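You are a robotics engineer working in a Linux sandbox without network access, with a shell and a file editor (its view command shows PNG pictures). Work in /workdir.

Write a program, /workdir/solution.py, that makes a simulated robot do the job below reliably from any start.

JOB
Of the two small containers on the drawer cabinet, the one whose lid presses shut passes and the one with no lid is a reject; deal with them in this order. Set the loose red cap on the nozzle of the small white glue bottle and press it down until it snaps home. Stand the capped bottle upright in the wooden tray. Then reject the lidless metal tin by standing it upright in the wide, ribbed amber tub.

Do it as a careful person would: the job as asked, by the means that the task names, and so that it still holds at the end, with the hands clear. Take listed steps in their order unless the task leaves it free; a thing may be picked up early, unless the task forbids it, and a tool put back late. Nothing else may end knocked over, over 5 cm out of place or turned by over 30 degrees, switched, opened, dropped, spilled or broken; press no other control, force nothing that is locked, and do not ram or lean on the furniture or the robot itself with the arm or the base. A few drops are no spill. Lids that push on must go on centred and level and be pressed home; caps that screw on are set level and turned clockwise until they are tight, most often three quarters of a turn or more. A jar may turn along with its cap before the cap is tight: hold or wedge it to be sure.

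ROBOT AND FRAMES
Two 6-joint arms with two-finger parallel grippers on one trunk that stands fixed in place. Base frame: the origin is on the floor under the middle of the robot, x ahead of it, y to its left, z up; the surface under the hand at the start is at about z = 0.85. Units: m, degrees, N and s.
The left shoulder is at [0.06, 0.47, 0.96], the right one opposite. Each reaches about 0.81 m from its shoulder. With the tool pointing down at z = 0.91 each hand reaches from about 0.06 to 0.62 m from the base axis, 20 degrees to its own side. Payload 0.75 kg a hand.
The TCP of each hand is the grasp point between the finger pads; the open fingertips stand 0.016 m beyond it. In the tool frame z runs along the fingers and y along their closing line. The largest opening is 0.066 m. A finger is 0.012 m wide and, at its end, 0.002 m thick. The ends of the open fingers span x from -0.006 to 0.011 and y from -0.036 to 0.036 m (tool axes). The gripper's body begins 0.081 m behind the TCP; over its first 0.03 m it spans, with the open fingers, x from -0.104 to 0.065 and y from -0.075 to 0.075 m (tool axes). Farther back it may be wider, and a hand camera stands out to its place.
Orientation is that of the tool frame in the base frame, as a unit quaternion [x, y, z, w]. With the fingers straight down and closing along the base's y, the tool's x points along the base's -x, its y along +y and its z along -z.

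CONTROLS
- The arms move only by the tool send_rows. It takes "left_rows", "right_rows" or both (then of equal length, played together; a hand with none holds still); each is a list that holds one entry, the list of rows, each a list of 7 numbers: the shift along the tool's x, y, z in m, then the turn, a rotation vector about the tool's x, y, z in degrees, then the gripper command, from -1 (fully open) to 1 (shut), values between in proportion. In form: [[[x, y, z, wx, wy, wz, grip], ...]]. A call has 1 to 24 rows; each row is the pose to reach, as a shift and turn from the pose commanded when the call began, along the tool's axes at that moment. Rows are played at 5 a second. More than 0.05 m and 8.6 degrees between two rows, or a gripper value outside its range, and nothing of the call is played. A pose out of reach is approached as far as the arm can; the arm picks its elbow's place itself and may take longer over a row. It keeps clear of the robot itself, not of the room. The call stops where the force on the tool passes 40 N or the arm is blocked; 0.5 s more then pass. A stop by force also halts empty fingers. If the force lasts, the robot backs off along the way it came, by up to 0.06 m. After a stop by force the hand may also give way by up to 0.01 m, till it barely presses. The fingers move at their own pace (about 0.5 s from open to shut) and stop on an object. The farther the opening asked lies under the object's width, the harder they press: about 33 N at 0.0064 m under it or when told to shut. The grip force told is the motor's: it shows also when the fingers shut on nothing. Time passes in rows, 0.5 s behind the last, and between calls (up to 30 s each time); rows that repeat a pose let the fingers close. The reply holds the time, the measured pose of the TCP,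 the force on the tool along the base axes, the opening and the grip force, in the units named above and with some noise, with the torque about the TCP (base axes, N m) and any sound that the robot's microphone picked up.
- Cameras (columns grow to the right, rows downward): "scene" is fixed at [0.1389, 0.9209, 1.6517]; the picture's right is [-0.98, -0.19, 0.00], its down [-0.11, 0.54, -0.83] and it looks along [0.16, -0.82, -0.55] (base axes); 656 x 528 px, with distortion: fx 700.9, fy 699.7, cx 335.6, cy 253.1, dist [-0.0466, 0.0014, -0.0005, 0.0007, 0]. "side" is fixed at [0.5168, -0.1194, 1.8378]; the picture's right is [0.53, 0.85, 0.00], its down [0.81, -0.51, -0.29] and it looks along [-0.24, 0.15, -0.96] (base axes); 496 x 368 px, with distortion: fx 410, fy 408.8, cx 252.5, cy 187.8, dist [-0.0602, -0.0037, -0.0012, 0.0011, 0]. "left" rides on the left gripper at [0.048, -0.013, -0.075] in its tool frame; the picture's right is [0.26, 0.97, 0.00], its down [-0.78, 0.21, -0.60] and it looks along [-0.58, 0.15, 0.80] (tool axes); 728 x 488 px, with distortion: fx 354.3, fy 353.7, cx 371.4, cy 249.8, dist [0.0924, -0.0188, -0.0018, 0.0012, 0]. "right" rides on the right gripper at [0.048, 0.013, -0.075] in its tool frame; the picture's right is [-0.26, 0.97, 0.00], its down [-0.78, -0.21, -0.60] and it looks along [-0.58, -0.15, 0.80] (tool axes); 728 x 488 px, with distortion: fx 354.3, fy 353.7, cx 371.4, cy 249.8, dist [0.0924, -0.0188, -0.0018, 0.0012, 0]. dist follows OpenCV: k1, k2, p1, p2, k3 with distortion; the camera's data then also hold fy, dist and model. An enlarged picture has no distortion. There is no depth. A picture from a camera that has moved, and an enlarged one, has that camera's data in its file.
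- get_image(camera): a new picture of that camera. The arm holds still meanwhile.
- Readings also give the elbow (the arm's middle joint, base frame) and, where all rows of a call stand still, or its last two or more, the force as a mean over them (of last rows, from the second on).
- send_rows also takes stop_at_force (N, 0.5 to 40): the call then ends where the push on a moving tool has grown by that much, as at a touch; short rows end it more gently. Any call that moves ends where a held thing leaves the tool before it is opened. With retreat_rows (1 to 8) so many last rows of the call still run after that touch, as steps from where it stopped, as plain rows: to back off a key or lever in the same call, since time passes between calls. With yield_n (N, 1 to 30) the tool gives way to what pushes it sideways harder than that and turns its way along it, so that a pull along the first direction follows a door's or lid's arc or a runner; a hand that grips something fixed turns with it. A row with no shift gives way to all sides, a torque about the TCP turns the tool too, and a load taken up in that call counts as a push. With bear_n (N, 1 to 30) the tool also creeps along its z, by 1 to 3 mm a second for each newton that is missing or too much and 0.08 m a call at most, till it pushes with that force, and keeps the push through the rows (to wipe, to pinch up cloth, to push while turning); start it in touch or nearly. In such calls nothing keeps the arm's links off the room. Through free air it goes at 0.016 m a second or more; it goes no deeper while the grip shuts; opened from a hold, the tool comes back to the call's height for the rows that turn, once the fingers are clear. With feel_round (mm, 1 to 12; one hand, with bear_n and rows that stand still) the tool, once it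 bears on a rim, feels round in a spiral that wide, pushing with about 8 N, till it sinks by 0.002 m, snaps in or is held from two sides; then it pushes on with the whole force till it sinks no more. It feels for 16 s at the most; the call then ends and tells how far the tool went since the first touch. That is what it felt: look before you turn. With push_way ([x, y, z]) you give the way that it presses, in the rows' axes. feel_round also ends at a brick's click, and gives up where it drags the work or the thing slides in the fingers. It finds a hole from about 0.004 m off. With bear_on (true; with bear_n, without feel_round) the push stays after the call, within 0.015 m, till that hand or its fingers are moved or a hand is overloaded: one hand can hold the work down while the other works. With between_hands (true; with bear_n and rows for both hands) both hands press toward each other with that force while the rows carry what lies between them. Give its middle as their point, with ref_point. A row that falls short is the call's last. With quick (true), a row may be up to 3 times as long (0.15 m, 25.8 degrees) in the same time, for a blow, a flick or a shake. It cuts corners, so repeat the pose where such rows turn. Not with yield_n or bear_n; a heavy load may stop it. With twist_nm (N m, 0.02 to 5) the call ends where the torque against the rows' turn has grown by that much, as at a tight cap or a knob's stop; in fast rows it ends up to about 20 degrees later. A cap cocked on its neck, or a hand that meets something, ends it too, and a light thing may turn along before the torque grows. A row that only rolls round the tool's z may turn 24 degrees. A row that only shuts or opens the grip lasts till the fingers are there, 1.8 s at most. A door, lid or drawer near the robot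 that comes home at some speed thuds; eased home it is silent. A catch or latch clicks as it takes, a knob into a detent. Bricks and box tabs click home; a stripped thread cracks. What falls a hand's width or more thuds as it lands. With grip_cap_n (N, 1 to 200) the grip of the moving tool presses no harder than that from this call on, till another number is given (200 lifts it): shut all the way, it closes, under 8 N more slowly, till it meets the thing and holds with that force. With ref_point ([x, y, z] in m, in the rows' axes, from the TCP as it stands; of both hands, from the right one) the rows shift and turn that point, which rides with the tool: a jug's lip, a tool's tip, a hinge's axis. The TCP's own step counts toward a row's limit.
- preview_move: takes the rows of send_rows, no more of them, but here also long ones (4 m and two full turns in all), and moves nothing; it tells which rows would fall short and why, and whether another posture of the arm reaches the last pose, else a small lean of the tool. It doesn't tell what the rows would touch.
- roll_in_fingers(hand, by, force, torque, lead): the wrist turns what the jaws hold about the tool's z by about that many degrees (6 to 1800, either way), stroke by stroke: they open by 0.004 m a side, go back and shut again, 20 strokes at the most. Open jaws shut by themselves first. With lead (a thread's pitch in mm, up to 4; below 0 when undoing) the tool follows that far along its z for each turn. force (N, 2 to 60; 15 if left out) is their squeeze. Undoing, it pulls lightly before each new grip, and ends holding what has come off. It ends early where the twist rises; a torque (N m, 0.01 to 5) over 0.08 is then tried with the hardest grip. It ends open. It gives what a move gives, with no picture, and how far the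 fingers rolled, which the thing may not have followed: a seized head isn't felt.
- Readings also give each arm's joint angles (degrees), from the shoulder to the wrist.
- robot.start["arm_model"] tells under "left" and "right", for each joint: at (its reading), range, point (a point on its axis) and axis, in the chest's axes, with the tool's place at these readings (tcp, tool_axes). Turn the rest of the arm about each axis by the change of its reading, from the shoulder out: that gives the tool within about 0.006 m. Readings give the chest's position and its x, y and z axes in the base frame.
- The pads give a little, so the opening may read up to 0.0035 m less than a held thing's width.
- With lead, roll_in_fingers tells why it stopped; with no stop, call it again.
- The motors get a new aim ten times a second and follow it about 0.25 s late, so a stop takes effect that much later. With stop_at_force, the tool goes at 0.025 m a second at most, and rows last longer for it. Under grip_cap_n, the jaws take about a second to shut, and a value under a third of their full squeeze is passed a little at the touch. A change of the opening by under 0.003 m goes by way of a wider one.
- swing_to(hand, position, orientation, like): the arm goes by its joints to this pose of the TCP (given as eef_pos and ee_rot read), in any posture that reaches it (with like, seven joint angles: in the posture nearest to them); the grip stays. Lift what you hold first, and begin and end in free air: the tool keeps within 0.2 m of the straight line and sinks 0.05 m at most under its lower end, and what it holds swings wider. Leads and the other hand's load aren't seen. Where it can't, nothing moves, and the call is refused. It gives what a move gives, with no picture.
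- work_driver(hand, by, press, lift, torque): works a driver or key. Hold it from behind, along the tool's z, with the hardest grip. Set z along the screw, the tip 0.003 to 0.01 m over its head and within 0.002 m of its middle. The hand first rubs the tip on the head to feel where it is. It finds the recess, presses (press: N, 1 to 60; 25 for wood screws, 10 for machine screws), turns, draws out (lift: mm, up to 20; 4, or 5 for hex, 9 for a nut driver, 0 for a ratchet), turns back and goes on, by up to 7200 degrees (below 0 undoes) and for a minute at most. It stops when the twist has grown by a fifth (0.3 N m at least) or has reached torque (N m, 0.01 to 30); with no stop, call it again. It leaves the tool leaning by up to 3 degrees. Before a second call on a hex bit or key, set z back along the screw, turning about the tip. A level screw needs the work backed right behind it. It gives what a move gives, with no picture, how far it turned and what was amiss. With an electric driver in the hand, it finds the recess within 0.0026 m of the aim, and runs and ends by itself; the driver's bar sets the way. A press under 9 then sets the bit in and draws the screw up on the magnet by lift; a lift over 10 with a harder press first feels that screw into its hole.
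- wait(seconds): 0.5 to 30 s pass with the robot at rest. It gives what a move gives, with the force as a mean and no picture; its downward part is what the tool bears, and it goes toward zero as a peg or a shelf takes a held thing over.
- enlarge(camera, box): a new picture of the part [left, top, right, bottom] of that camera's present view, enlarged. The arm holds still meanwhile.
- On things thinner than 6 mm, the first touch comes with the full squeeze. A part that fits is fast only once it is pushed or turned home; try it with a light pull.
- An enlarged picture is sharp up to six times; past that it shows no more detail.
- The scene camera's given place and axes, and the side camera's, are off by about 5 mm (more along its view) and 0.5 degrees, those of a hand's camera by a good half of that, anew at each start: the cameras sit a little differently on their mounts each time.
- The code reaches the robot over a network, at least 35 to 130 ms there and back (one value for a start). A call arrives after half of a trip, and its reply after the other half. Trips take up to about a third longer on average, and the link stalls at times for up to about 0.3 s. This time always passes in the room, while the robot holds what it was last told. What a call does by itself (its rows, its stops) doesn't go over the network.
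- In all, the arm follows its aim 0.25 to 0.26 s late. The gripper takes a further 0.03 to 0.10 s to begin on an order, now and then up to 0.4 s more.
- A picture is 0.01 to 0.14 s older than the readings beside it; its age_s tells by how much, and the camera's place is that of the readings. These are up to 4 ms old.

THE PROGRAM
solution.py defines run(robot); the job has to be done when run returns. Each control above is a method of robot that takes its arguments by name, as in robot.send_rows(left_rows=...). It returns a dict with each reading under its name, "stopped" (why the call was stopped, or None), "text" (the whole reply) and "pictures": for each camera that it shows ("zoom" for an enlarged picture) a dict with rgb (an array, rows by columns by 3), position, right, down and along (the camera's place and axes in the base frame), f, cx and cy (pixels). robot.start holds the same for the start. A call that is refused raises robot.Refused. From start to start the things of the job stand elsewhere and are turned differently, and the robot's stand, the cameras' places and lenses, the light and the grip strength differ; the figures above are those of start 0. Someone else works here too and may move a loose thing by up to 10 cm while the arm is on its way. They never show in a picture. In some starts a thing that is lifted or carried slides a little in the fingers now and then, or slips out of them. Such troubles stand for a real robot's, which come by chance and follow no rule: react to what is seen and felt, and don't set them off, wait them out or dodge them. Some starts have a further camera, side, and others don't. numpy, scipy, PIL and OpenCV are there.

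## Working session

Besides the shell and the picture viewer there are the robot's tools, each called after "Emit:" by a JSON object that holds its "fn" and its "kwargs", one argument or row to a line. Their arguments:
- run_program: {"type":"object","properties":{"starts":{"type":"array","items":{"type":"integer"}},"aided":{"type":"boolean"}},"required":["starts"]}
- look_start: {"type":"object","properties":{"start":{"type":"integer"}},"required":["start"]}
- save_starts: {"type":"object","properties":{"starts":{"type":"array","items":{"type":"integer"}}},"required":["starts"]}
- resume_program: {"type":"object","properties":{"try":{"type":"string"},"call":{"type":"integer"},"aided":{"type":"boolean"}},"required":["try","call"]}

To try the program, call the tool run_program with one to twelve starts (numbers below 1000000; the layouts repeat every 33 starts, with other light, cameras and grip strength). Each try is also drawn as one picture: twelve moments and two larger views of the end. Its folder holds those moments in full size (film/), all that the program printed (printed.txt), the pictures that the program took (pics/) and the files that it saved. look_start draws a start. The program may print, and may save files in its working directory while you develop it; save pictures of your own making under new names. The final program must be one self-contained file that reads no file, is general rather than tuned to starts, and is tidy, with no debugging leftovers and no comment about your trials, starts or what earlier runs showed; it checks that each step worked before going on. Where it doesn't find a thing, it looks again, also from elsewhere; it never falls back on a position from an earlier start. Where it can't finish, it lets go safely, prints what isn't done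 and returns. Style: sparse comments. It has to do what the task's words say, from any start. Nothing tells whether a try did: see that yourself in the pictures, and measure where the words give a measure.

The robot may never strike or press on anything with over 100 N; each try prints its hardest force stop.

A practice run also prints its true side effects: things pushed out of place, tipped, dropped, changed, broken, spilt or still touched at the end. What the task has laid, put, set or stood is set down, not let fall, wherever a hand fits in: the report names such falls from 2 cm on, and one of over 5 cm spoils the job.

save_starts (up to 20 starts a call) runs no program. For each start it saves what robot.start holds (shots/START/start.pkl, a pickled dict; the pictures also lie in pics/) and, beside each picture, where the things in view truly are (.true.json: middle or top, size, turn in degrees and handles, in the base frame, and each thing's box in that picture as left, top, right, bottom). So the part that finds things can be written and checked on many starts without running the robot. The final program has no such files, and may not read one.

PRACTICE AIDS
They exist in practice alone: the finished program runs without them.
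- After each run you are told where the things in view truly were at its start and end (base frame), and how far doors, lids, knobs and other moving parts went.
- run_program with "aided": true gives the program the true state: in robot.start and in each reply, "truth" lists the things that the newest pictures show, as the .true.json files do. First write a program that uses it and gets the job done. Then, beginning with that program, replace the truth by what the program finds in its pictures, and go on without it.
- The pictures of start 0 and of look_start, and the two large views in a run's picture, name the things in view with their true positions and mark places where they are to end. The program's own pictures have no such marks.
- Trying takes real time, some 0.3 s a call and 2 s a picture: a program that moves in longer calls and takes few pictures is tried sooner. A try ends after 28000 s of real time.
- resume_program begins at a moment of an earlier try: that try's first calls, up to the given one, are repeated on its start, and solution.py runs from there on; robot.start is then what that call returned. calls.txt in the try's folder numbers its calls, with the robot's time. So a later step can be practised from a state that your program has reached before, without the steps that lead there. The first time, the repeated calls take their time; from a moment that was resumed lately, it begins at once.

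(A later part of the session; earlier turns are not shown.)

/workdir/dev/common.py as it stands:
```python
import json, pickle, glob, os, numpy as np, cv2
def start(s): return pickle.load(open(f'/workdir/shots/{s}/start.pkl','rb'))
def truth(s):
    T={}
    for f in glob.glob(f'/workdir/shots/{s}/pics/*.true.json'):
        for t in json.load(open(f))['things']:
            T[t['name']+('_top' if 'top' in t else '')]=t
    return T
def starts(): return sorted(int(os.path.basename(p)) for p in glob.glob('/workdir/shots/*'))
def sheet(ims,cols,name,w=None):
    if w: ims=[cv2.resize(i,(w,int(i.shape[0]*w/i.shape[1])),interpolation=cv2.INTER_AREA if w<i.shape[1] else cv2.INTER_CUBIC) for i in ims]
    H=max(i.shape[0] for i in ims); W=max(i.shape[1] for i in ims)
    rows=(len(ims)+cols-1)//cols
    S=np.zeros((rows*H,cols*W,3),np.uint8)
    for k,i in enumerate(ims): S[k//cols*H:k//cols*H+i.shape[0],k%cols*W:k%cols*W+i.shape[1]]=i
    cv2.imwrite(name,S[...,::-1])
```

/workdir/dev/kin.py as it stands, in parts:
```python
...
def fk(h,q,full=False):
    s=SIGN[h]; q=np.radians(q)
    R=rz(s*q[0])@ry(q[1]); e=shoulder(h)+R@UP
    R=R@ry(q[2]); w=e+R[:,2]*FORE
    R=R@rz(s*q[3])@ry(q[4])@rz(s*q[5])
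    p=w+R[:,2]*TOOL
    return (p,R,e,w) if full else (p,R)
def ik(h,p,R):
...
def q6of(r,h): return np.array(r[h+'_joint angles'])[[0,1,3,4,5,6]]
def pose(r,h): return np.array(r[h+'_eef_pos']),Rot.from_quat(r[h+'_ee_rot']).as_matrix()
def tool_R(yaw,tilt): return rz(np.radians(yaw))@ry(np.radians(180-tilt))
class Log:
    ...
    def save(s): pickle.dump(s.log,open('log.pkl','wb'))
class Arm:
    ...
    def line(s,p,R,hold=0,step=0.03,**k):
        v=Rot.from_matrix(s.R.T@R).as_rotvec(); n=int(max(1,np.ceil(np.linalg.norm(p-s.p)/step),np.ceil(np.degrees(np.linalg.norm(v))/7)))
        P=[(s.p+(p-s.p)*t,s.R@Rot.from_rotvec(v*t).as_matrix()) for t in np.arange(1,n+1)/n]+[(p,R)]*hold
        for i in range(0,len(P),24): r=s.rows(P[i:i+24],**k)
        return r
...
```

```bash
cd /workdir; cat runs/004_start0/printed.txt | sed -n '1,4p;22,116p' | sed -e 's/cmd-q0//; s/meas-q0//; s/  */ /g' | cut -c1-130
```

```text
clock: 2.0
left_eef_pos: [0.2707, 0.1053, 1.1049]
left_ee_rot: [0.001, 1.0, 0.006, -0.003]
left_force: [-2.7, 5.0, -3.8]
wait [0. 0. 0. 0. 0. 0.] [ 0.08 0.28 -0.13 0.15 0.45 0.12] [-1.1 0.4 5.3] [-0.28 0.23 -0.04] 4.6
0 [0.5 0. 0. 0. 0. 0. ] [ 0.36 0.23 0.07 0.17 0.15 -0.05] [1.1 0.8 5.9] [-0.35 0.2 -0.01] 5.8
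0 [1. 0. 0. 0. 0. 0.] [ 0.96 0.39 -0.09 -0.32 0.38 0.3 ] [-2.2 -4.9 0.7] [ 0.24 -0.08 0.03] 7.0
0 [1.5 0. 0. 0. 0. 0. ] [ 1.53 0.38 -0. -0.46 0.25 0.51] [1.1 0.5 6.1] [-0.3 0.26 0. ] 8.2
0 [2. 0. 0. 0. 0. 0.] [ 1.93 0.41 0.16 -0.16 0.14 0.23] [0.5 0.7 4.4] [-0.35 0.14 -0.05] 9.4
0 [2.25 0. 0. 0. 0. 0. ] [ 2.12 0.41 0.24 -0.2 0.06 0.18] [ 0.4 -0.1 3.4] [-0.12 -0.02 -0.01] 10.7
0 [2.5 0. 0. 0. 0. 0. ] [ 2.4 0.38 0.36 -0.18 -0.08 0.18] [-2.1 -4. 1.3] [-0.02 0.01 -0.01] 11.9
0 [3. 0. 0. 0. 0. 0.] [ 2.85 0.46 0.19 -0.04 0.16 0.02] [-4.8 -6.6 -1.2] [ 0.19 -0.2 0. ] 13.1
0 [2.5 0. 0. 0. 0. 0. ] [ 2.76 0.49 0.17 -0.37 0.18 0.25] [-2.4 -2.9 1.2] [ 0.23 -0.09 0.02] 14.3
0 [2. 0. 0. 0. 0. 0.] [ 2.09 0.5 0.2 -0.02 0.14 -0.15] [-3.2 -3. 0.8] [ 0.14 -0.16 -0.01] 15.5
0 [1.5 0. 0. 0. 0. 0. ] [ 1.61 0.51 0.21 -0.06 0.07 -0.08] [-4.9 -6.7 -0.9] [ 0.24 -0.21 0. ] 16.7
0 [1. 0. 0. 0. 0. 0.] [ 1.14 0.53 0.2 -0.11 0.14 -0.15] [-4. -3.2 -0.1] [ 0.14 -0.2 -0.06] 18.1
0 [0.5 0. 0. 0. 0. 0. ] [ 0.6 0.54 0.17 -0.04 0.21 -0.19] [-2.5 -3.8 -0.2] [ 0.2 -0.07 0.01] 19.3
0 [0. 0. 0. 0. 0. 0.] [ 0.16 0.5 0.26 -0.06 0.13 -0.18] [-4.3 -3.2 0.5] [ 0.16 -0.19 -0.03] 20.5
0 [-0.5 0. 0. 0. 0. 0. ] [-0.34 0.51 0.27 0.04 0.13 -0.36] [-2.8 -1.6 1. ] [ 0.1 -0.22 0.01] 21.8
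0 [-1. 0. 0. 0. 0. 0.] [-1.04 0.62 0.14 0.46 0.12 -0.57] [-4.4 -4.8 -1.5] [ 0.35 -0.16 0.02] 23.0
0 [-2. 0. 0. 0. 0. 0.] [-1.91 0.54 0.31 0.44 0.02 -0.51] [0.5 1.1 2.3] [ 0.13 -0.02 0.02] 24.2
0 [0. 0. 0. 0. 0. 0.] [-0.19 0.61 0.26 0.2 0.06 -0.12] [ 0.9 -0.5 2.3] [ 0.14 -0.03 -0.01] 25.4
wait [0. 0. 0. 0. 0. 0.] [-0.18 0.64 0.29 0.17 0.16 -0.21] [ 0.7 -0.8 1.7] [ 0.13 -0.04 0.03] 29.0
1 [0. 0.5 0. 0. 0. 0. ] [-0.21 0.66 0.35 0.33 0.03 -0.32] [-1.2 -0.3 5.5] [-0.28 0.23 -0.01] 30.2
1 [0. 1. 0. 0. 0. 0.] [-0.12 1.17 0.43 -0.06 -0.02 -0.09] [-0.7 -2.9 3.7] [-0.06 -0.03 0.03] 31.5
1 [0. 1.5 0. 0. 0. 0. ] [-0.17 1.75 0.53 0.14 0.04 -0.29] [-5.6 -7.2 -1. ] [ 0.14 -0.03 0.02] 32.7
1 [0. 2. 0. 0. 0. 0.] [-0.11 2.15 0.56 -0.13 -0.18 -0.04] [-6.1 -9.1 -1.8] [ 0.34 -0.14 0.03] 33.9
1 [0. 2.25 0. 0. 0. 0. ] [-0.11 2.43 0.4 -0.09 -0.03 -0.17] [-1.8 -2.2 4.6] [-0.3 0.28 0.02] 35.1
1 [0. 2.5 0. 0. 0. 0. ] [-0.06 2.6 0.48 0.09 -0.11 -0.05] [-4.2 -4.4 0.5] [ 0.06 -0.11 -0.02] 36.4
1 [0. 3. 0. 0. 0. 0.] [-0.12 3.25 0.53 0.28 -0.06 -0.2 ] [-4.3 -6.8 0.5] [ 0.05 -0.02 0.02] 37.6
1 [0. 2.5 0. 0. 0. 0. ] [-0.13 3.3 0.42 0. 0.1 -0.07] [-3.6 -5.2 -2. ] [ 0.33 -0.13 0.01] 38.8
1 [0. 2. 0. 0. 0. 0.] [-0.12 3.28 0.46 0. 0.09 -0.07] [1.7 2. 0.3] [-0.19 0.1 0.03] 40.0
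1 [0. 1.5 0. 0. 0. 0. ] [-0.11 3.26 0.46 -0.01 0.1 -0.05] [ 2.6 3.9 -1.1] [ 0.13 -0.17 0.03] 41.3
1 [0. 1. 0. 0. 0. 0.] [-0.09 3.22 0.48 -0.07 -0.01 -0.05] [ 8.3 11.2 0.9] [-0.35 0.15 0.01] 42.5
1 [0. 0.5 0. 0. 0. 0. ] [ 0.04 2.94 0.39 -0.4 0.23 0.13] [ 7.9 9.8 -1.9] [-0.19 0.27 -0.02] 43.7
1 [0. 0. 0. 0. 0. 0.] [ 0.06 2.31 0.48 -0.21 0.13 0.22] [ 9.4 11.3 -0.4] [-0.25 0.27 -0.01] 45.0
1 [ 0. -0.5 0. 0. 0. 0. ] [ 0.06 1.82 0.43 -0.09 0.08 0.21] [ 7.4 10.3 -1.6] [-0.22 0.08 -0.03] 46.2
1 [ 0. -1. 0. 0. 0. 0.] [-0.02 1.33 0.44 0.05 0.03 -0.15] [ 8.6 9.1 -2.7] [ 0.18 -0.03 0.04] 47.4
1 [ 0. -2. 0. 0. 0. 0.] [0.01 0.32 0.47 0.02 0.31 0.05] [ 4.7 4.7 -5.6] [ 0.21 -0.27 0.03] 48.6
1 [0. 0. 0. 0. 0. 0.] [ 0.04 0.28 0.55 -0.15 -0.04 0. ] [-3.5 -6.4 -0.5] [ 0.32 -0.2 0.02] 49.8
wait [0. 0. 0. 0. 0. 0.] [ 0.06 0.38 0.41 -0.09 0.1 -0. ] [-3.3 -5.3 -1.2] [ 0.23 -0.15 0.01] 53.4
2 [0. 0. 0.5 0. 0. 0. ] [ 0.06 0.4 0.94 -0.12 -0.18 0.07] [1.6 1.7 3.4] [ 0.08 -0.09 0.02] 54.6
2 [0. 0. 1. 0. 0. 0.] [ 0.08 0.37 1.04 -0.21 0.18 0.18] [1.7 0.5 2. ] [ 0.29 -0.17 0.03] 55.9
2 [0. 0. 1.5 0. 0. 0. ] [ 0.1 0.45 1.56 -0.2 0.11 0.14] [2.8 1.7 4.4] [ 0.11 -0.02 0.06] 57.1
2 [0. 0. 2. 0. 0. 0.] [ 0.12 0.37 2.13 -0.24 -0.11 0.23] [1.3 0.3 3.2] [ 0.28 -0.14 0.02] 58.3
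2 [0. 0. 2.25 0. 0. 0. ] [ 0.13 0.39 2.4 -0.27 0. 0.16] [2.1 3. 6.4] [-0.23 0.19 0. ] 59.5
2 [0. 0. 2.5 0. 0. 0. ] [ 0.11 0.5 3.11 -0.21 -0.44 0.18] [ 0. -0.3 1.3] [ 0.12 -0.12 -0.01] 60.8
2 [0. 0. 3. 0. 0. 0.] [ 0.14 0.48 3.25 -0.32 -0.13 0.31] [ 0. -0.6 2.2] [ 0.3 -0.21 -0.02] 62.0
2 [0. 0. 2.5 0. 0. 0. ] [ 0.06 0.55 3.13 -0.01 -0.02 -0.03] [0. 1.5 3.4] [-0.36 0.19 -0.01] 63.2
2 [0. 0. 2. 0. 0. 0.] [ 0.1 0.45 2.97 -0.14 0.12 0.17] [-8.7 -9.4 -3.7] [ 0.07 -0.15 -0.02] 64.4
2 [0. 0. 1.5 0. 0. 0. ] [ 0.05 0.48 2.84 0.05 -0.09 -0.02] [-6.7 -8.4 -3.7] [-0.36 0.13 0. ] 65.6
2 [0. 0. 1. 0. 0. 0.] [ 0.05 0.49 1.91 0.16 -0.01 -0.02] [-9. -9.9 -4.7] [-0.03 -0.07 -0.02] 66.8
2 [0. 0. 0.5 0. 0. 0. ] [-0.02 0.54 1.23 -0.03 0.17 -0.11] [ -8.7 -12.1 -4.5] [ 0.29 -0.12 -0.02] 68.0
2 [0. 0. 0. 0. 0. 0.] [ 0.03 0.49 0.76 -0.01 0.26 -0.02] [-7.9 -8.7 -3.8] [-0.01 -0.09 0.01] 69.4
2 [ 0. 0. -0.5 0. 0. 0. ] [ 0.07 0.54 0.6 -0.18 0.16 0.1 ] [-5.4 -8.2 -2.2] [-0.37 0.17 0.04] 70.6
2 [ 0. 0. -1. 0. 0. 0.] [ 0.05 0.53 -0.14 -0.04 0.06 0.01] [-7.6 -8.3 -4.3] [ 0.21 -0.25 0.02] 71.8
2 [ 0. 0. -2. 0. 0. 0.] [ 0.03 0.52 -1.12 -0.03 0.23 -0.01] [-8.1 -9.5 -5.4] [-0.02 -0.08 -0.03] 73.1
2 [0. 0. 0. 0. 0. 0.] [ 0.05 0.53 0.55 0.01 -0.26 0.04] [3.2 5. 4.6] [-0.24 0.25 -0.02] 74.3
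wait [0. 0. 0. 0. 0. 0.] [ 0.02 0.54 0.66 -0.06 -0.2 0.1 ] [2.2 2.9 5.4] [-0.15 0.2 -0.01] 77.9
3 [0. 0. 0. 0.5 0. 0. ] [-0.01 0.49 0.72 0.44 -0.26 -0.17] [-3.4 -5.1 -2.1] [ 0.2 -0.25 -0.03] 79.1
3 [0. 0. 0. 1. 0. 0.] [ 0.05 0.64 0.53 0.92 -0.08 -0.07] [-1.5 -0.9 -0.1] [ 0.13 -0.21 0.01] 80.3
3 [0. 0. 0. 1.5 0. 0. ] [ 0.04 0.61 0.57 1.37 -0.04 -0.03] [-5. -5.5 -1.8] [ 0.19 -0.24 -0.03] 81.5
3 [0. 0. 0. 2. 0. 0.] [ 0.04 0.57 0.59 1.64 -0.12 -0.16] [-3.6 -4.7 -2.2] [ 0.19 -0.24 -0.02] 82.8
3 [0. 0. 0. 2.25 0. 0. ] [ 0.02 0.56 0.61 1.96 -0.15 -0.22] [-5.2 -4.3 -2.3] [ 0.21 -0.24 -0.01] 84.0
3 [0. 0. 0. 2.5 0. 0. ] [ 0.01 0.61 0.55 2.51 -0.16 -0.13] [-4.3 -6.6 -3.3] [ 0.25 -0.24 -0.01] 85.2
3 [0. 0. 0. 3. 0. 0.] [-0.03 0.62 0.49 3.09 -0.06 -0.44] [-4.3 -5.3 -1.6] [ 0.2 -0.25 -0.03] 86.4
3 [0. 0. 0. 2.5 0. 0. ] [-0.07 0.64 0.49 2.96 -0.11 -0.53] [-1.9 -0.9 -0.1] [ 0.2 -0.01 -0.02] 87.7
3 [0. 0. 0. 2. 0. 0.] [-0.08 0.67 0.45 2.82 -0.05 -0.47] [-1.8 -0.6 0.4] [ 0.21 0.02 -0.07] 88.9
3 [0. 0. 0. 1.5 0. 0. ] [-0.07 0.6 0.62 1.73 -0.18 -0.32] [1.3 0.6 3.5] [-0.18 0.22 0. ] 90.1
3 [0. 0. 0. 1. 0. 0.] [-0.03 0.64 0.56 1.43 -0.07 -0.13] [-2.4 -0.7 0.4] [ 0.18 0. -0.07] 91.3
3 [0. 0. 0. 0.5 0. 0. ] [-0.05 0.64 0.54 0.41 -0.09 -0.19] [ 0.6 -0.7 0.2] [0.03 0.03 0.01] 92.5
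3 [0. 0. 0. 0. 0. 0.] [-0.04 0.67 0.54 0.06 -0.12 -0.02] [-0.8 -1.6 0.1] [0.16 0. 0.01] 93.8
3 [ 0. 0. 0. -0.5 0. 0. ] [-0.09 0.66 0.55 -0.28 -0.07 -0.16] [-0.4 -1. -0.2] [ 0.14 -0.05 0. ] 95.0
3 [ 0. 0. 0. -1. 0. 0.] [-0.08 0.69 0.48 -0.66 0.02 -0.24] [-0.1 -1.5 -0.1] [0.2 0.01 0.03] 96.2
3 [ 0. 0. 0. -2. 0. 0.] [-0.05 0.68 0.59 -1.82 -0.11 0.08] [ 0. -0.3 1.1] [ 0.07 0.11 -0.03] 97.4
3 [0. 0. 0. 0. 0. 0.] [-0.03 0.71 0.53 -0.37 -0.11 0.05] [-0.8 -1.3 -0.1] [ 0.22 -0.29 0.02] 98.6
wait [0. 0. 0. 0. 0. 0.] [-0.07 0.73 0.53 -0.09 -0.07 -0.24] [-1.1 -1.6 -0.7] [ 0.16 -0.23 0.06] 102.4
4 [0. 0. 0. 0. 0.5 0. ] [-0.04 0.65 0.68 -0.13 0.14 -0.14] [3.8 2.4 2.5] [ 0.13 -0.06 0.05] 103.6
4 [0. 0. 0. 0. 1. 0.] [-0.03 0.67 0.74 -0.09 0.32 -0.26] [3. 1.6 0.6] [ 0.32 -0.18 0. ] 104.8
4 [0. 0. 0. 0. 1.5 0. ] [ 0.07 0.73 0.62 -0.05 1.24 0.08] [-2.7 -3.3 -2.4] [ 0.23 -0.29 -0.02] 106.0
4 [0. 0. 0. 0. 2. 0.] [0.03 0.73 0.62 0.04 1.61 0.04] [-0.6 -0.4 0.3] [ 0.23 -0.13 0.01] 107.3
4 [0. 0. 0. 0. 2.25 0. ] [ 0.06 0.71 0.59 -0.02 2.1 0.05] [-4.4 -5.1 -2.8] [ 0.27 -0.25 -0.03] 108.5
4 [0. 0. 0. 0. 2.5 0. ] [ 0.05 0.7 0.63 -0.01 2.07 0.04] [1. 1.7 0.7] [ 0.21 -0.19 0. ] 109.7
4 [0. 0. 0. 0. 3. 0.] [ 0.01 0.74 0.62 0.11 2.67 -0.12] [-3.5 -5.6 -3. ] [ 0.31 -0.21 -0.01] 110.9
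4 [0. 0. 0. 0. 2.5 0. ] [ 0.01 0.76 0.55 0.11 2.72 -0.12] [-3.7 -3.2 -1.8] [-0.09 -0.02 0.01] 112.1
4 [0. 0. 0. 0. 2. 0.] [ 0.05 0.74 0.52 -0.23 2.5 0.02] [-4.1 -6.5 -2.2] [-0.18 0.25 -0.02] 113.4
4 [0. 0. 0. 0. 1.5 0. ] [-0.02 0.78 0.5 -0.04 1.91 -0.18] [-2.9 -2.4 -0.8] [-0.39 0.22 -0.01] 114.6
4 [0. 0. 0. 0. 1. 0.] [-0. 0.74 0.49 -0.08 1.42 -0.08] [-2.9 -3.4 -0.2] [-0.4 0.14 0. ] 115.8
4 [0. 0. 0. 0. 0.5 0. ] [-0.02 0.76 0.5 0.09 0.55 -0.29] [0.8 1.6 2.6] [-0.35 0.23 0.01] 117.0
4 [0. 0. 0. 0. 0. 0.] [-0.05 0.75 0.75 0.12 -0.42 -0.21] [1.6 4.5 2.2] [-0.05 -0.02 0.01] 118.2
4 [ 0. 0. 0. 0. -0.5 0. ] [-0.07 0.74 0.75 0.14 -0.42 -0.23] [-0.8 -2. 0.5] [-0.15 0.03 -0.03] 119.4
4 [ 0. 0. 0. 0. -1. 0.] [ 0.01 0.76 0.71 0.05 -0.92 -0.06] [-1.7 -2.2 -0.7] [-0.19 0.09 0.03] 120.7
4 [ 0. 0. 0. 0. -2. 0.] [ 0. 0.74 0.76 -0.18 -2.17 -0.1 ] [1.9 2.1 2.5] [-0.3 0.32 0. ] 121.9
4 [0. 0. 0. 0. 0. 0.] [-0. 0.72 0.75 0.09 -0.39 -0.15] [-2.5 -3.2 -2.6] [ 0.33 -0.16 -0.02] 123.1
wait [0. 0. 0. 0. 0. 0.] [ 0.07 0.78 0.59 -0.12 -0.21 0.07] [-0.8 -2.4 -1. ] [ 0.27 -0.12 0.01] 126.7
5 [0. 0. 0. 0. 0. 0.5] [0.02 0.77 0.61 0.05 0.02 0.48] [-2.8 -3.1 -2.9] [ 0.09 -0.19 0. ] 127.9
5 [0. 0. 0. 0. 0. 1.] [-0.03 0.78 0.64 -0.07 -0. 0.92] [-0.4 -0.9 -0.3] [-0.04 0.13 0.02] 129.2
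5 [0. 0. 0. 0. 0. 1.5] [ 0.07 0.77 0.62 0.06 -0.25 1.28] [-0.3 0.7 -0.7] [ 0.23 -0.26 -0.01] 130.4
5 [0. 0. 0. 0. 0. 2.] [-0.02 0.77 0.65 0.05 -0.05 1.77] [2.3 2.3 1.8] [-0.25 0.23 0.04] 131.6
```

```bash
cd /workdir/dev; python3 -c "
from kin import *
np.set_printoptions(precision=1,suppress=True,linewidth=200)
L=pickle.load(open('../runs/004_start0/log.pkl','rb'))
h='right'; p0=np.array([0.38,-0.05,1.03]); q0=ik(h,p0,tool_R(52,35)); print(q0)
E=[]
for i,(n,k,r,note) in enumerate(L[1:]):
    q=q6of(r,h); p,R,e,w=fk(h,q,True); pm,Rm=pose(r,h)
    E.append(np.r_[(pm-p)*1e3,(np.array(r[h+'_elbow'])-e)*1e3,np.degrees(Rot.from_matrix(Rm@R.T).as_rotvec())])
    if note and (2<i<12 or 74<i<104): print(n[:4],ik(h,note['p'],note['R'])-q0,q-q0,(pm-p0)*1e3)
np.set_printoptions(precision=2)
print(np.mean(E,0),np.std(E,0))
"
```

```text
[52.9 11.4 88.  -0.7 45.6  1.2]
send [ 1.  0.  0.  0.  0. -0.] [ 1.   0.3 -0.1 -0.3  0.4  0.3] [-6.6  4.6 -3.7]
send [ 1.5  0.   0.   0.   0.  -0. ] [ 1.5  0.4 -0.  -0.3  0.3  0.3] [-10.5   7.5  -3.9]
send [ 2.  0.  0. -0.  0.  0.] [ 2.   0.4  0.2 -0.3  0.2  0.3] [-14.3   9.9  -5.2]
send [ 2.2  0.   0.  -0.   0.   0. ] [ 2.1  0.4  0.2 -0.3  0.2  0.3] [-15.7  10.8  -5.6]
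send [ 2.5  0.   0.  -0.   0.   0. ] [ 2.4  0.4  0.2 -0.3  0.2  0.3] [-17.9  12.2  -5.9]
send [ 3.  0.  0.  0.  0. -0.] [ 2.9  0.4  0.2 -0.2  0.2  0.1] [-21.5  14.8  -5.9]
send [ 2.5  0.   0.  -0.   0.   0. ] [ 2.7  0.4  0.2 -0.2  0.2  0.1] [-20.1  13.9  -6. ]
send [ 2.  0.  0. -0.  0.  0.] [ 2.1  0.5  0.2 -0.1  0.2 -0.1] [-15.8  10.9  -6.3]
send [ 1.5  0.   0.   0.   0.  -0. ] [ 1.6  0.5  0.2 -0.1  0.2 -0.1] [-12.    8.4  -6.3]
send [ 0.  0.  0. -0.  1.  0.] [ 0.   0.7  0.6 -0.2  0.6 -0.1] [ -1.4  -2.7 -12. ]
send [ 0.   0.   0.  -0.   1.5  0. ] [ 0.   0.7  0.6  0.1  1.4 -0.1] [ -3.5  -3.8 -13.5]
send [ 0.  0.  0. -0.  2.  0.] [ 0.   0.7  0.6  0.1  1.7 -0.1] [ -4.   -4.8 -14.2]
send [ 0.   0.   0.  -0.   2.3  0. ] [ 0.   0.7  0.6  0.1  2.1 -0.1] [ -4.9  -5.8 -14.7]
send [ 0.   0.   0.  -0.   2.5  0. ] [ 0.   0.7  0.6  0.1  2.2 -0.1] [ -4.9  -5.9 -14.8]
send [ 0.  0.  0. -0.  3.  0.] [ 0.   0.7  0.6  0.1  2.8 -0.1] [ -5.9  -7.3 -16.2]
send [ 0.   0.   0.  -0.   2.5  0. ] [ 0.   0.7  0.6  0.1  2.8 -0.1] [ -5.8  -7.2 -16. ]
send [ 0.  0.  0. -0.  2.  0.] [ 0.   0.7  0.5 -0.1  2.6 -0.1] [ -4.9  -6.9 -15.2]
send [ 0.   0.   0.  -0.   1.5  0. ] [ 0.   0.7  0.5 -0.1  2.  -0.1] [ -3.7  -5.5 -14.3]
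send [ 0.  0.  0. -0.  1.  0.] [ 0.   0.7  0.5 -0.1  1.5 -0.1] [ -2.9  -4.3 -13. ]
send [ 0.   0.   0.  -0.   0.5  0. ] [ 0.   0.7  0.5  0.   0.7 -0.1] [ -1.6  -2.1 -11.6]
send [ 0.  0.  0. -0.  0.  0.] [ 0.   0.7  0.7  0.  -0.2 -0.2] [ -0.4  -0.7 -11.4]
send [ 0.   0.   0.  -0.  -0.5  0. ] [ 0.   0.7  0.7  0.1 -0.2 -0.2] [ -0.3  -0.8 -11.4]
send [ 0.  0.  0. -0. -1.  0.] [ 0.   0.7  0.7  0.1 -0.8 -0.2] [  0.3   0.8 -10.2]
send [ 0.  0.  0. -0. -2.  0.] [ 0.   0.7  0.7 -0.2 -2.  -0.1] [ 2.8  3.1 -7.9]
send [ 0.  0.  0. -0.  0.  0.] [ 0.   0.7  0.7  0.  -0.2 -0.1] [ -0.7  -0.6 -11.2]
wait [ 0.  0.  0. -0.  0.  0.] [ 0.   0.7  0.6  0.  -0.2 -0.1] [ -0.7  -0.4 -11. ]
send [ 0.   0.   0.  -0.   0.   0.5] [0.  0.7 0.6 0.  0.1 0.4] [ -1.2  -1.  -11.5]
send [ 0.  0.  0. -0.  0.  1.] [ 0.   0.7  0.6 -0.3  0.1  1.1] [ -0.6  -1.5 -11.8]
send [ 0.   0.   0.  -0.   0.   1.5] [ 0.   0.7  0.6  0.1 -0.2  1.2] [ -1.1  -0.1 -11. ]
send [ 0.  0.  0. -0.  0.  2.] [ 0.   0.8  0.6  0.1 -0.   1.7] [ -0.8  -1.2 -11.6]
send [ 0.   0.   0.  -0.   0.   2.3] [ 0.   0.8  0.6 -0.3 -0.   2.4] [ -0.3  -1.6 -11.7]
send [ 0.   0.   0.  -0.   0.   2.5] [ 0.   0.8  0.6 -0.3 -0.   2.4] [ -0.3  -1.6 -11.7]
send [ 0.  0.  0. -0.  0.  3.] [ 0.   0.8  0.6  0.2 -0.   2.5] [ -1.3  -0.9 -11.8]
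send [ 0.   0.   0.  -0.   0.   2.5] [ 0.   0.8  0.7  0.3 -0.   2.5] [ -1.3  -0.9 -11.9]
send [ 0.  0.  0. -0.  0.  2.] [ 0.   0.8  0.7  0.  -0.   2.2] [ -0.8  -1.4 -12. ]
send [ 0.   0.   0.  -0.   0.   1.5] [ 0.   0.8  0.7  0.  -0.   1.5] [ -0.9  -1.4 -12.1]
send [ 0.  0.  0. -0.  0.  1.] [ 0.   0.8  0.7 -0.3 -0.   1.2] [ -0.1  -1.7 -12. ]
send [ 0.   0.   0.  -0.   0.   0.5] [ 0.   0.8  0.7 -0.3 -0.   1.2] [ -0.2  -1.6 -11.9]
[ 0.09  0.07  0.08  0.8  -0.61  0.37  0.06 -0.01 -0.04] [0.22 0.2  0.38 1.66 0.99 1.21 0.06 0.05 0.06]
```

```bash
cd /workdir; cat >> dev/kin.py <<'E'
def project(pic,P):
    P=np.atleast_2d(P)-pic['position']; z=P@pic['along']; x=P@pic['right']/z; y=P@pic['down']/z
    if 'dist' in pic:
        k1,k2,p1,p2,k3=pic['dist']; r2=x*x+y*y; g=1+r2*(k1+r2*(k2+r2*k3))
        x,y=x*g+2*p1*x*y+p2*(r2+2*x*x),y*g+p1*(r2+2*y*y)+2*p2*x*y
    return np.c_[pic['f']*x+pic['cx'],pic.get('fy',pic['f'])*y+pic['cy']]
def zoom(robot,cam,pic,P,size):
    u,v=project(pic,P)[0]; s=size/2*pic['f']/((np.array(P)-pic['position'])@pic['along']); H,W=pic['rgb'].shape[:2]
    return robot.enlarge(camera=cam,box=[int(max(0,u-s)),int(max(0,v-s)),int(min(W,u+s)),int(min(H,v+s))])['pictures']['zoom']
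def swing(a,p,R,**k):
    a.robot.note={'h':a.h,'p':p,'R':R}
    a.r=a.robot.swing_to(hand=a.h,position=[*map(float,p)],orientation=Rot.from_matrix(R).as_quat().tolist(),**k); a.p,a.R=np.array(p),R; return a.r
def things(r): return {t['name']+('_top' if 'top' in t else ''):np.array(t.get('centre',t.get('top'))) for t in r['truth']}
E
cat > solution.py <<'E'
import sys; sys.path.insert(0,'/workdir/dev')
from kin import *
np.set_printoptions(precision=2,suppress=True,linewidth=200)
def run(robot):
    robot=Log(robot)
    try:
        T=things(robot.start); sc=robot.start['pictures']['scene']
        for n,s in [('labelled thin-glue bottle',.11),('swab tin',.13),('amber glue tub',.22),('wooden tray',.26),('nozzle cap',.08)]: zoom(robot,'scene',sc,T[n],s)
        L,Rr=Arm(robot,'left'),Arm(robot,'right')
        swing(Rr,np.array([0.2,-0.6,1.1]),tool_R(0,0))
        p=np.array([0.56,0.03,1.13]); c=p-np.array([0.1,0,0]); v=c-sc['position']; v/=np.linalg.norm(v)
        z=np.cross(v,[0,0,1]); z/=np.linalg.norm(z); z*=np.sign(z[0])
        for k in (0,1):
            R=np.c_[np.cross(v,z),v,z] if k==0 else np.c_[v,np.cross(z,v),z]
            print(ik('left',p,R)); swing(L,p,R)
            for g in (-1,0.3,1):
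                if k==0 and g!=-1: continue
                L.line(p,R,hold=3,g=g); zoom(robot,'scene',sc,c,.28); robot.get_image(camera='left')
            zoom(robot,'scene',sc,p-z*0.03,.13)
    finally: robot.save()
E
```

```text
(no output)
```

Emit:
{"fn": "run_program", "kwargs": {
  "starts": [11],
  "aided": true
}}

```text
start 11: the program ran to its end; ended at 15 s after 22 calls; force stops 0; side effects: none; picture: runs/005_start11/film.png
truly, at the start (base frame, m): labelled thin-glue bottle middle [0.438, 0.088, 0.902], turned 109.0 degrees; wooden tray top [0.48, -0.218, 0.858], turned 88.0 degrees; swab tin middle [0.357, 0.118, 0.9], turned 142.0 degrees; wax tub top [0.603, 0.011, 0.862], turned 98.0 degrees; nozzle cap middle [0.36, 0.022, 0.862], turned 90.0 degrees; wooden tray middle [0.48, -0.218, 0.875], turned 90.0 degrees; lid middle [0.48, 0.37, 1.033], turned -100.0 degrees; wood-glue bottle middle [0.48, 0.37, 0.944], turned -100.0 degrees; amber glue tub middle [0.603, 0.011, 0.907], turned 98.0 degrees; top abrasives cabinet drawer middle [0.471, -0.13, 0.719], slid to 0.0 (shut 0.0, open 0.385)
truly, at the end (base frame, m): labelled thin-glue bottle middle [0.438, 0.088, 0.902], turned 109.0 degrees; wooden tray top [0.48, -0.218, 0.858], turned 88.0 degrees; swab tin middle [0.357, 0.118, 0.9], turned 142.0 degrees; wax tub top [0.603, 0.011, 0.862], turned 98.0 degrees; amber glue tub middle [0.603, 0.011, 0.907], turned 98.0 degrees; nozzle cap middle [0.36, 0.022, 0.862], turned 90.0 degrees; lid middle [0.48, 0.37, 1.033], turned -100.0 degrees; wooden tray middle [0.48, -0.218, 0.875], turned 90.0 degrees; wood-glue bottle middle [0.48, 0.37, 0.944], turned -100.0 degrees; teaspoon middle [0.68, -0.308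, 0.857], turned 90.0 degrees; top abrasives cabinet drawer middle [0.471, -0.13, 0.719], slid to 0.0 (shut 0.0, open 0.385)
truly, parts that move: top abrasives cabinet drawer slides from 0 (shut) to 385 (open) mm: 0 at the start, 0 to 0 on the way, 0 at the end
[ 57.19  46.37  42.47 -89.47  65.58 111.14]
[ 57.19  46.37  42.47 -89.47  65.58  21.14]
```

```bash
cd /workdir/dev; cat >> common.py <<'E'
def runpics(run):
    L=pickle.load(open(glob.glob(f'/workdir/runs/{run}*/log.pkl')[0],'rb'))
    return [(i,c,p) for i,(n,k,r,note) in enumerate(L) for c,p in r.get('pictures',{}).items()]
E
python3 -c "
from common import *
P=[p['rgb'] for i,c,p in runpics('005') if c=='zoom']
sheet(P[:4],2,'../v/a.png')
sheet([(255*(p/255.)**0.55).astype(np.uint8) for p in P[5:]],3,'../v/b.png')"
```

```text
(no output)
```

View /workdir/v/a.png

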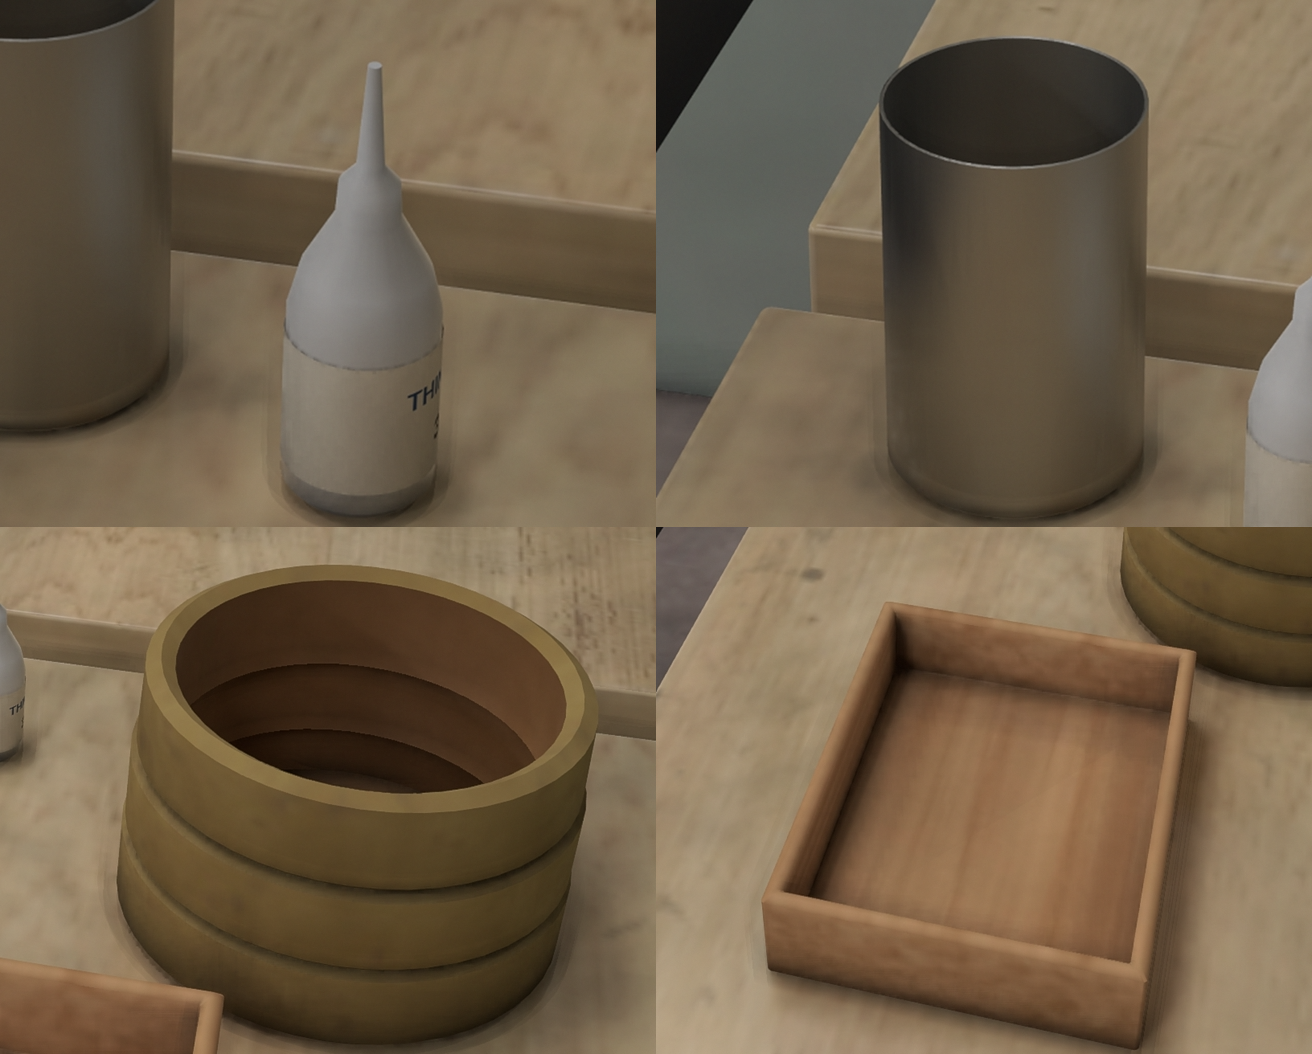

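View /workdir/v/b.png

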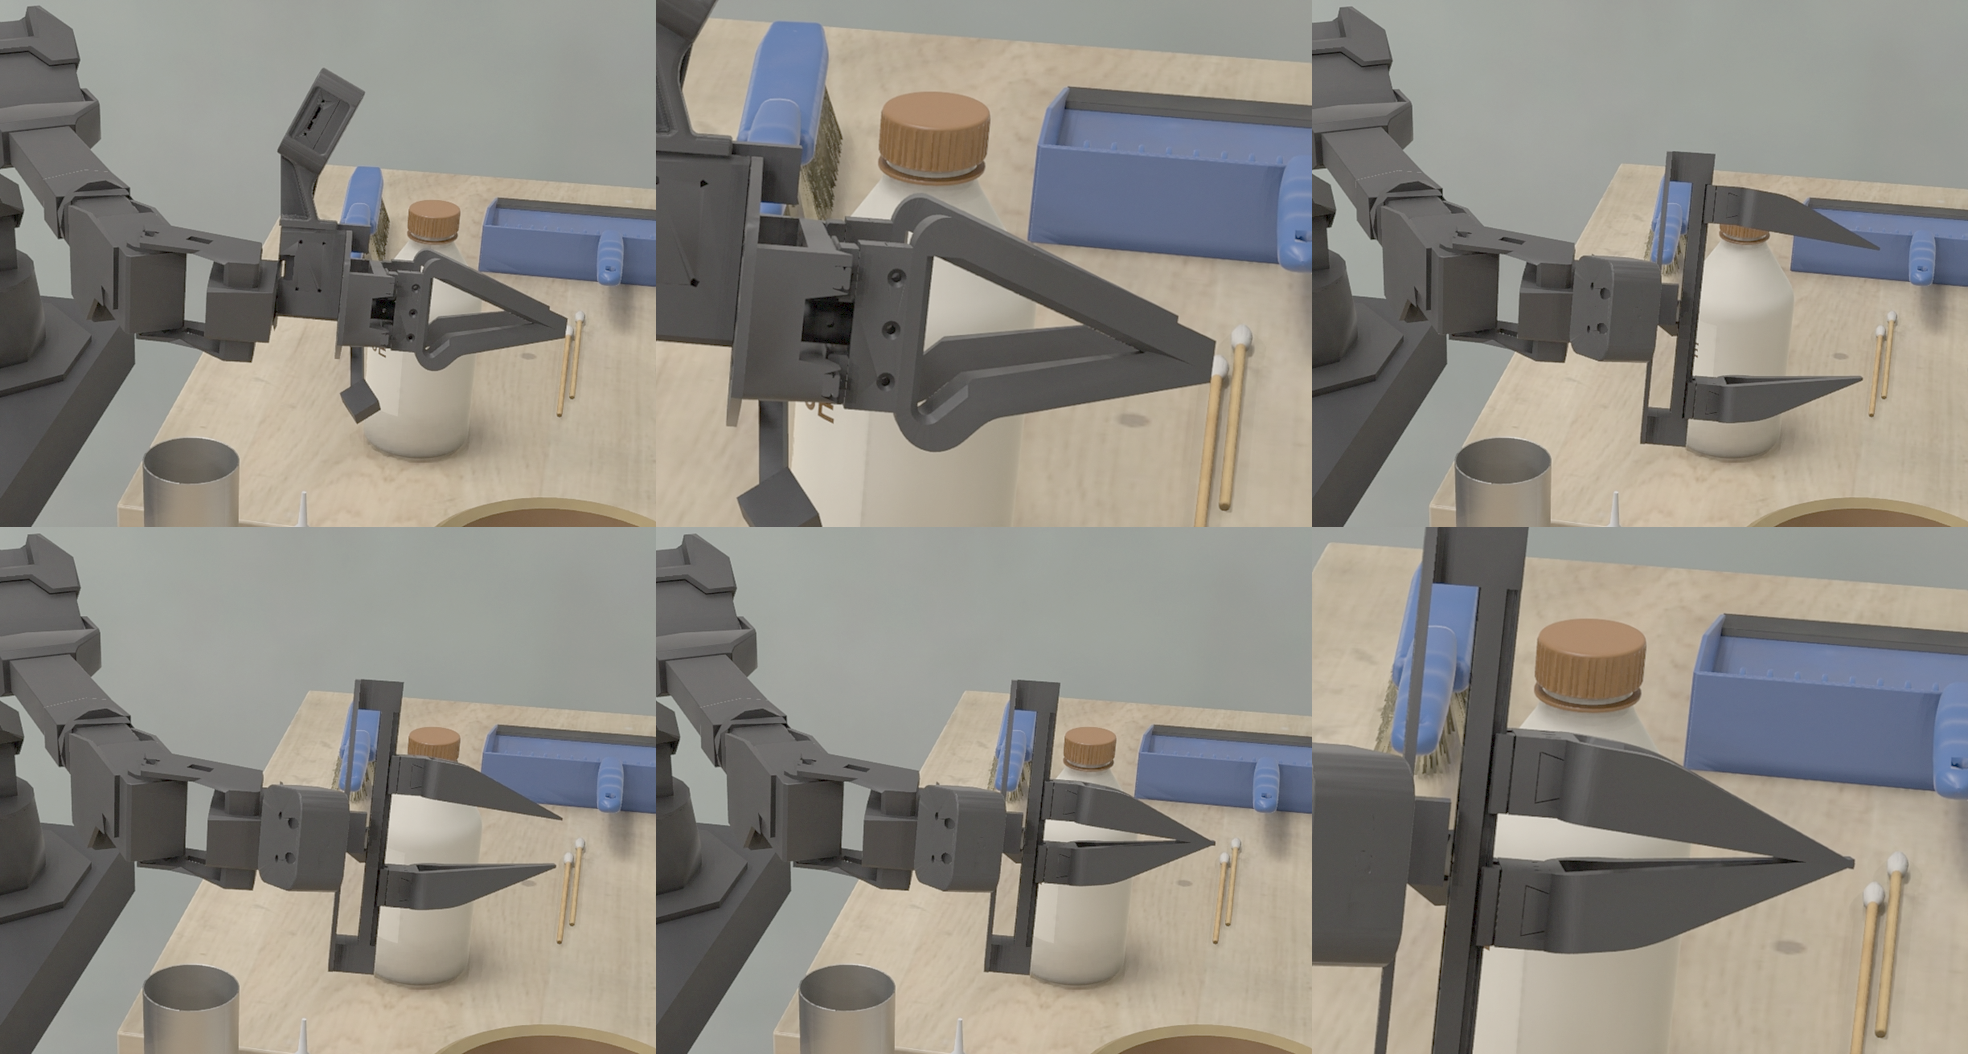

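```bash
cd /workdir/dev; cat > meas.py <<'E'
from common import *; from kin import *
L=pickle.load(open(glob.glob('/workdir/runs/005*/log.pkl')[0],'rb'))
Z=[(i,r['pictures']['zoom']) for i,(n,k,r,note) in enumerate(L) if n=='enlarge']
def plane(pic,o,a,b,ra,rb,s,step=10):
    A=np.arange(ra[0],ra[1],1/s); B=np.arange(rb[0],rb[1],1/s); aa,bb=np.meshgrid(A,B)
    uv=project(pic,o+aa.reshape(-1,1)*a*1e-3+bb.reshape(-1,1)*b*1e-3).reshape(*aa.shape,2).astype(np.float32)
    im=cv2.remap((255*(pic['rgb']/255.)**.6).astype(np.uint8),uv[...,0],uv[...,1],cv2.INTER_CUBIC)
    for t in range(ra[0],ra[1]):
        if t%step==0: x=int((t-ra[0])*s); im[:,x]=im[:,x]//2+np.array([120,0,0],np.uint8); t%20==0 and cv2.putText(im,str(t),(x,12),0,.4,(0,0,255))
    for t in range(rb[0],rb[1]):
        if t%step==0: y=int((t-rb[0])*s); im[y]=im[y]//2+np.array([120,0,0],np.uint8); t%20==0 and cv2.putText(im,str(t),(0,y),0,.4,(0,0,255))
    return im
def ray(pic,u,v): d=pic['along']+pic['right']*(u-pic['cx'])/pic['f']+pic['down']*(v-pic['cy'])/pic['f']; return d/np.linalg.norm(d)
if __name__=='__main__':
  ims=[]
  for k,ax,tip,back in [(5,0,(567,326),(280,291)),(9,1,(1214-656,843-527),(963-656,822-527))]:
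    i,pic=Z[k]; p,R=pose(L[i-1][2],'left'); n=R[:,1-ax]
    def hit(uv): d=ray(pic,*uv); return pic['position']+d*((p-pic['position'])@n)/(d@n)
    t,b=hit(tip),hit(back); z=(t-b)/np.linalg.norm(t-b); a=np.cross(n,z); a*=np.sign(a@R[:,ax])
    print(R.T@(t-p),R.T@z)
    ims.append(plane(pic,t-z*0.016-a*(0.0025 if ax==0 else 0),z,a,(-230,30),(-130,80) if ax==0 else (-90,90),3.6))
  sheet(ims,2,'../v/a.png')
E
python3 meas.py
```

```text
[ 8.38769116e-03 -2.89872117e-17  2.87146316e-02] [ 6.26114388e-02 -6.26286314e-16  9.98037979e-01]
[-1.82411232e-16 -2.64685236e-03  2.28300610e-02] [-4.72564210e-16 -2.41413230e-02  9.99708556e-01]
```

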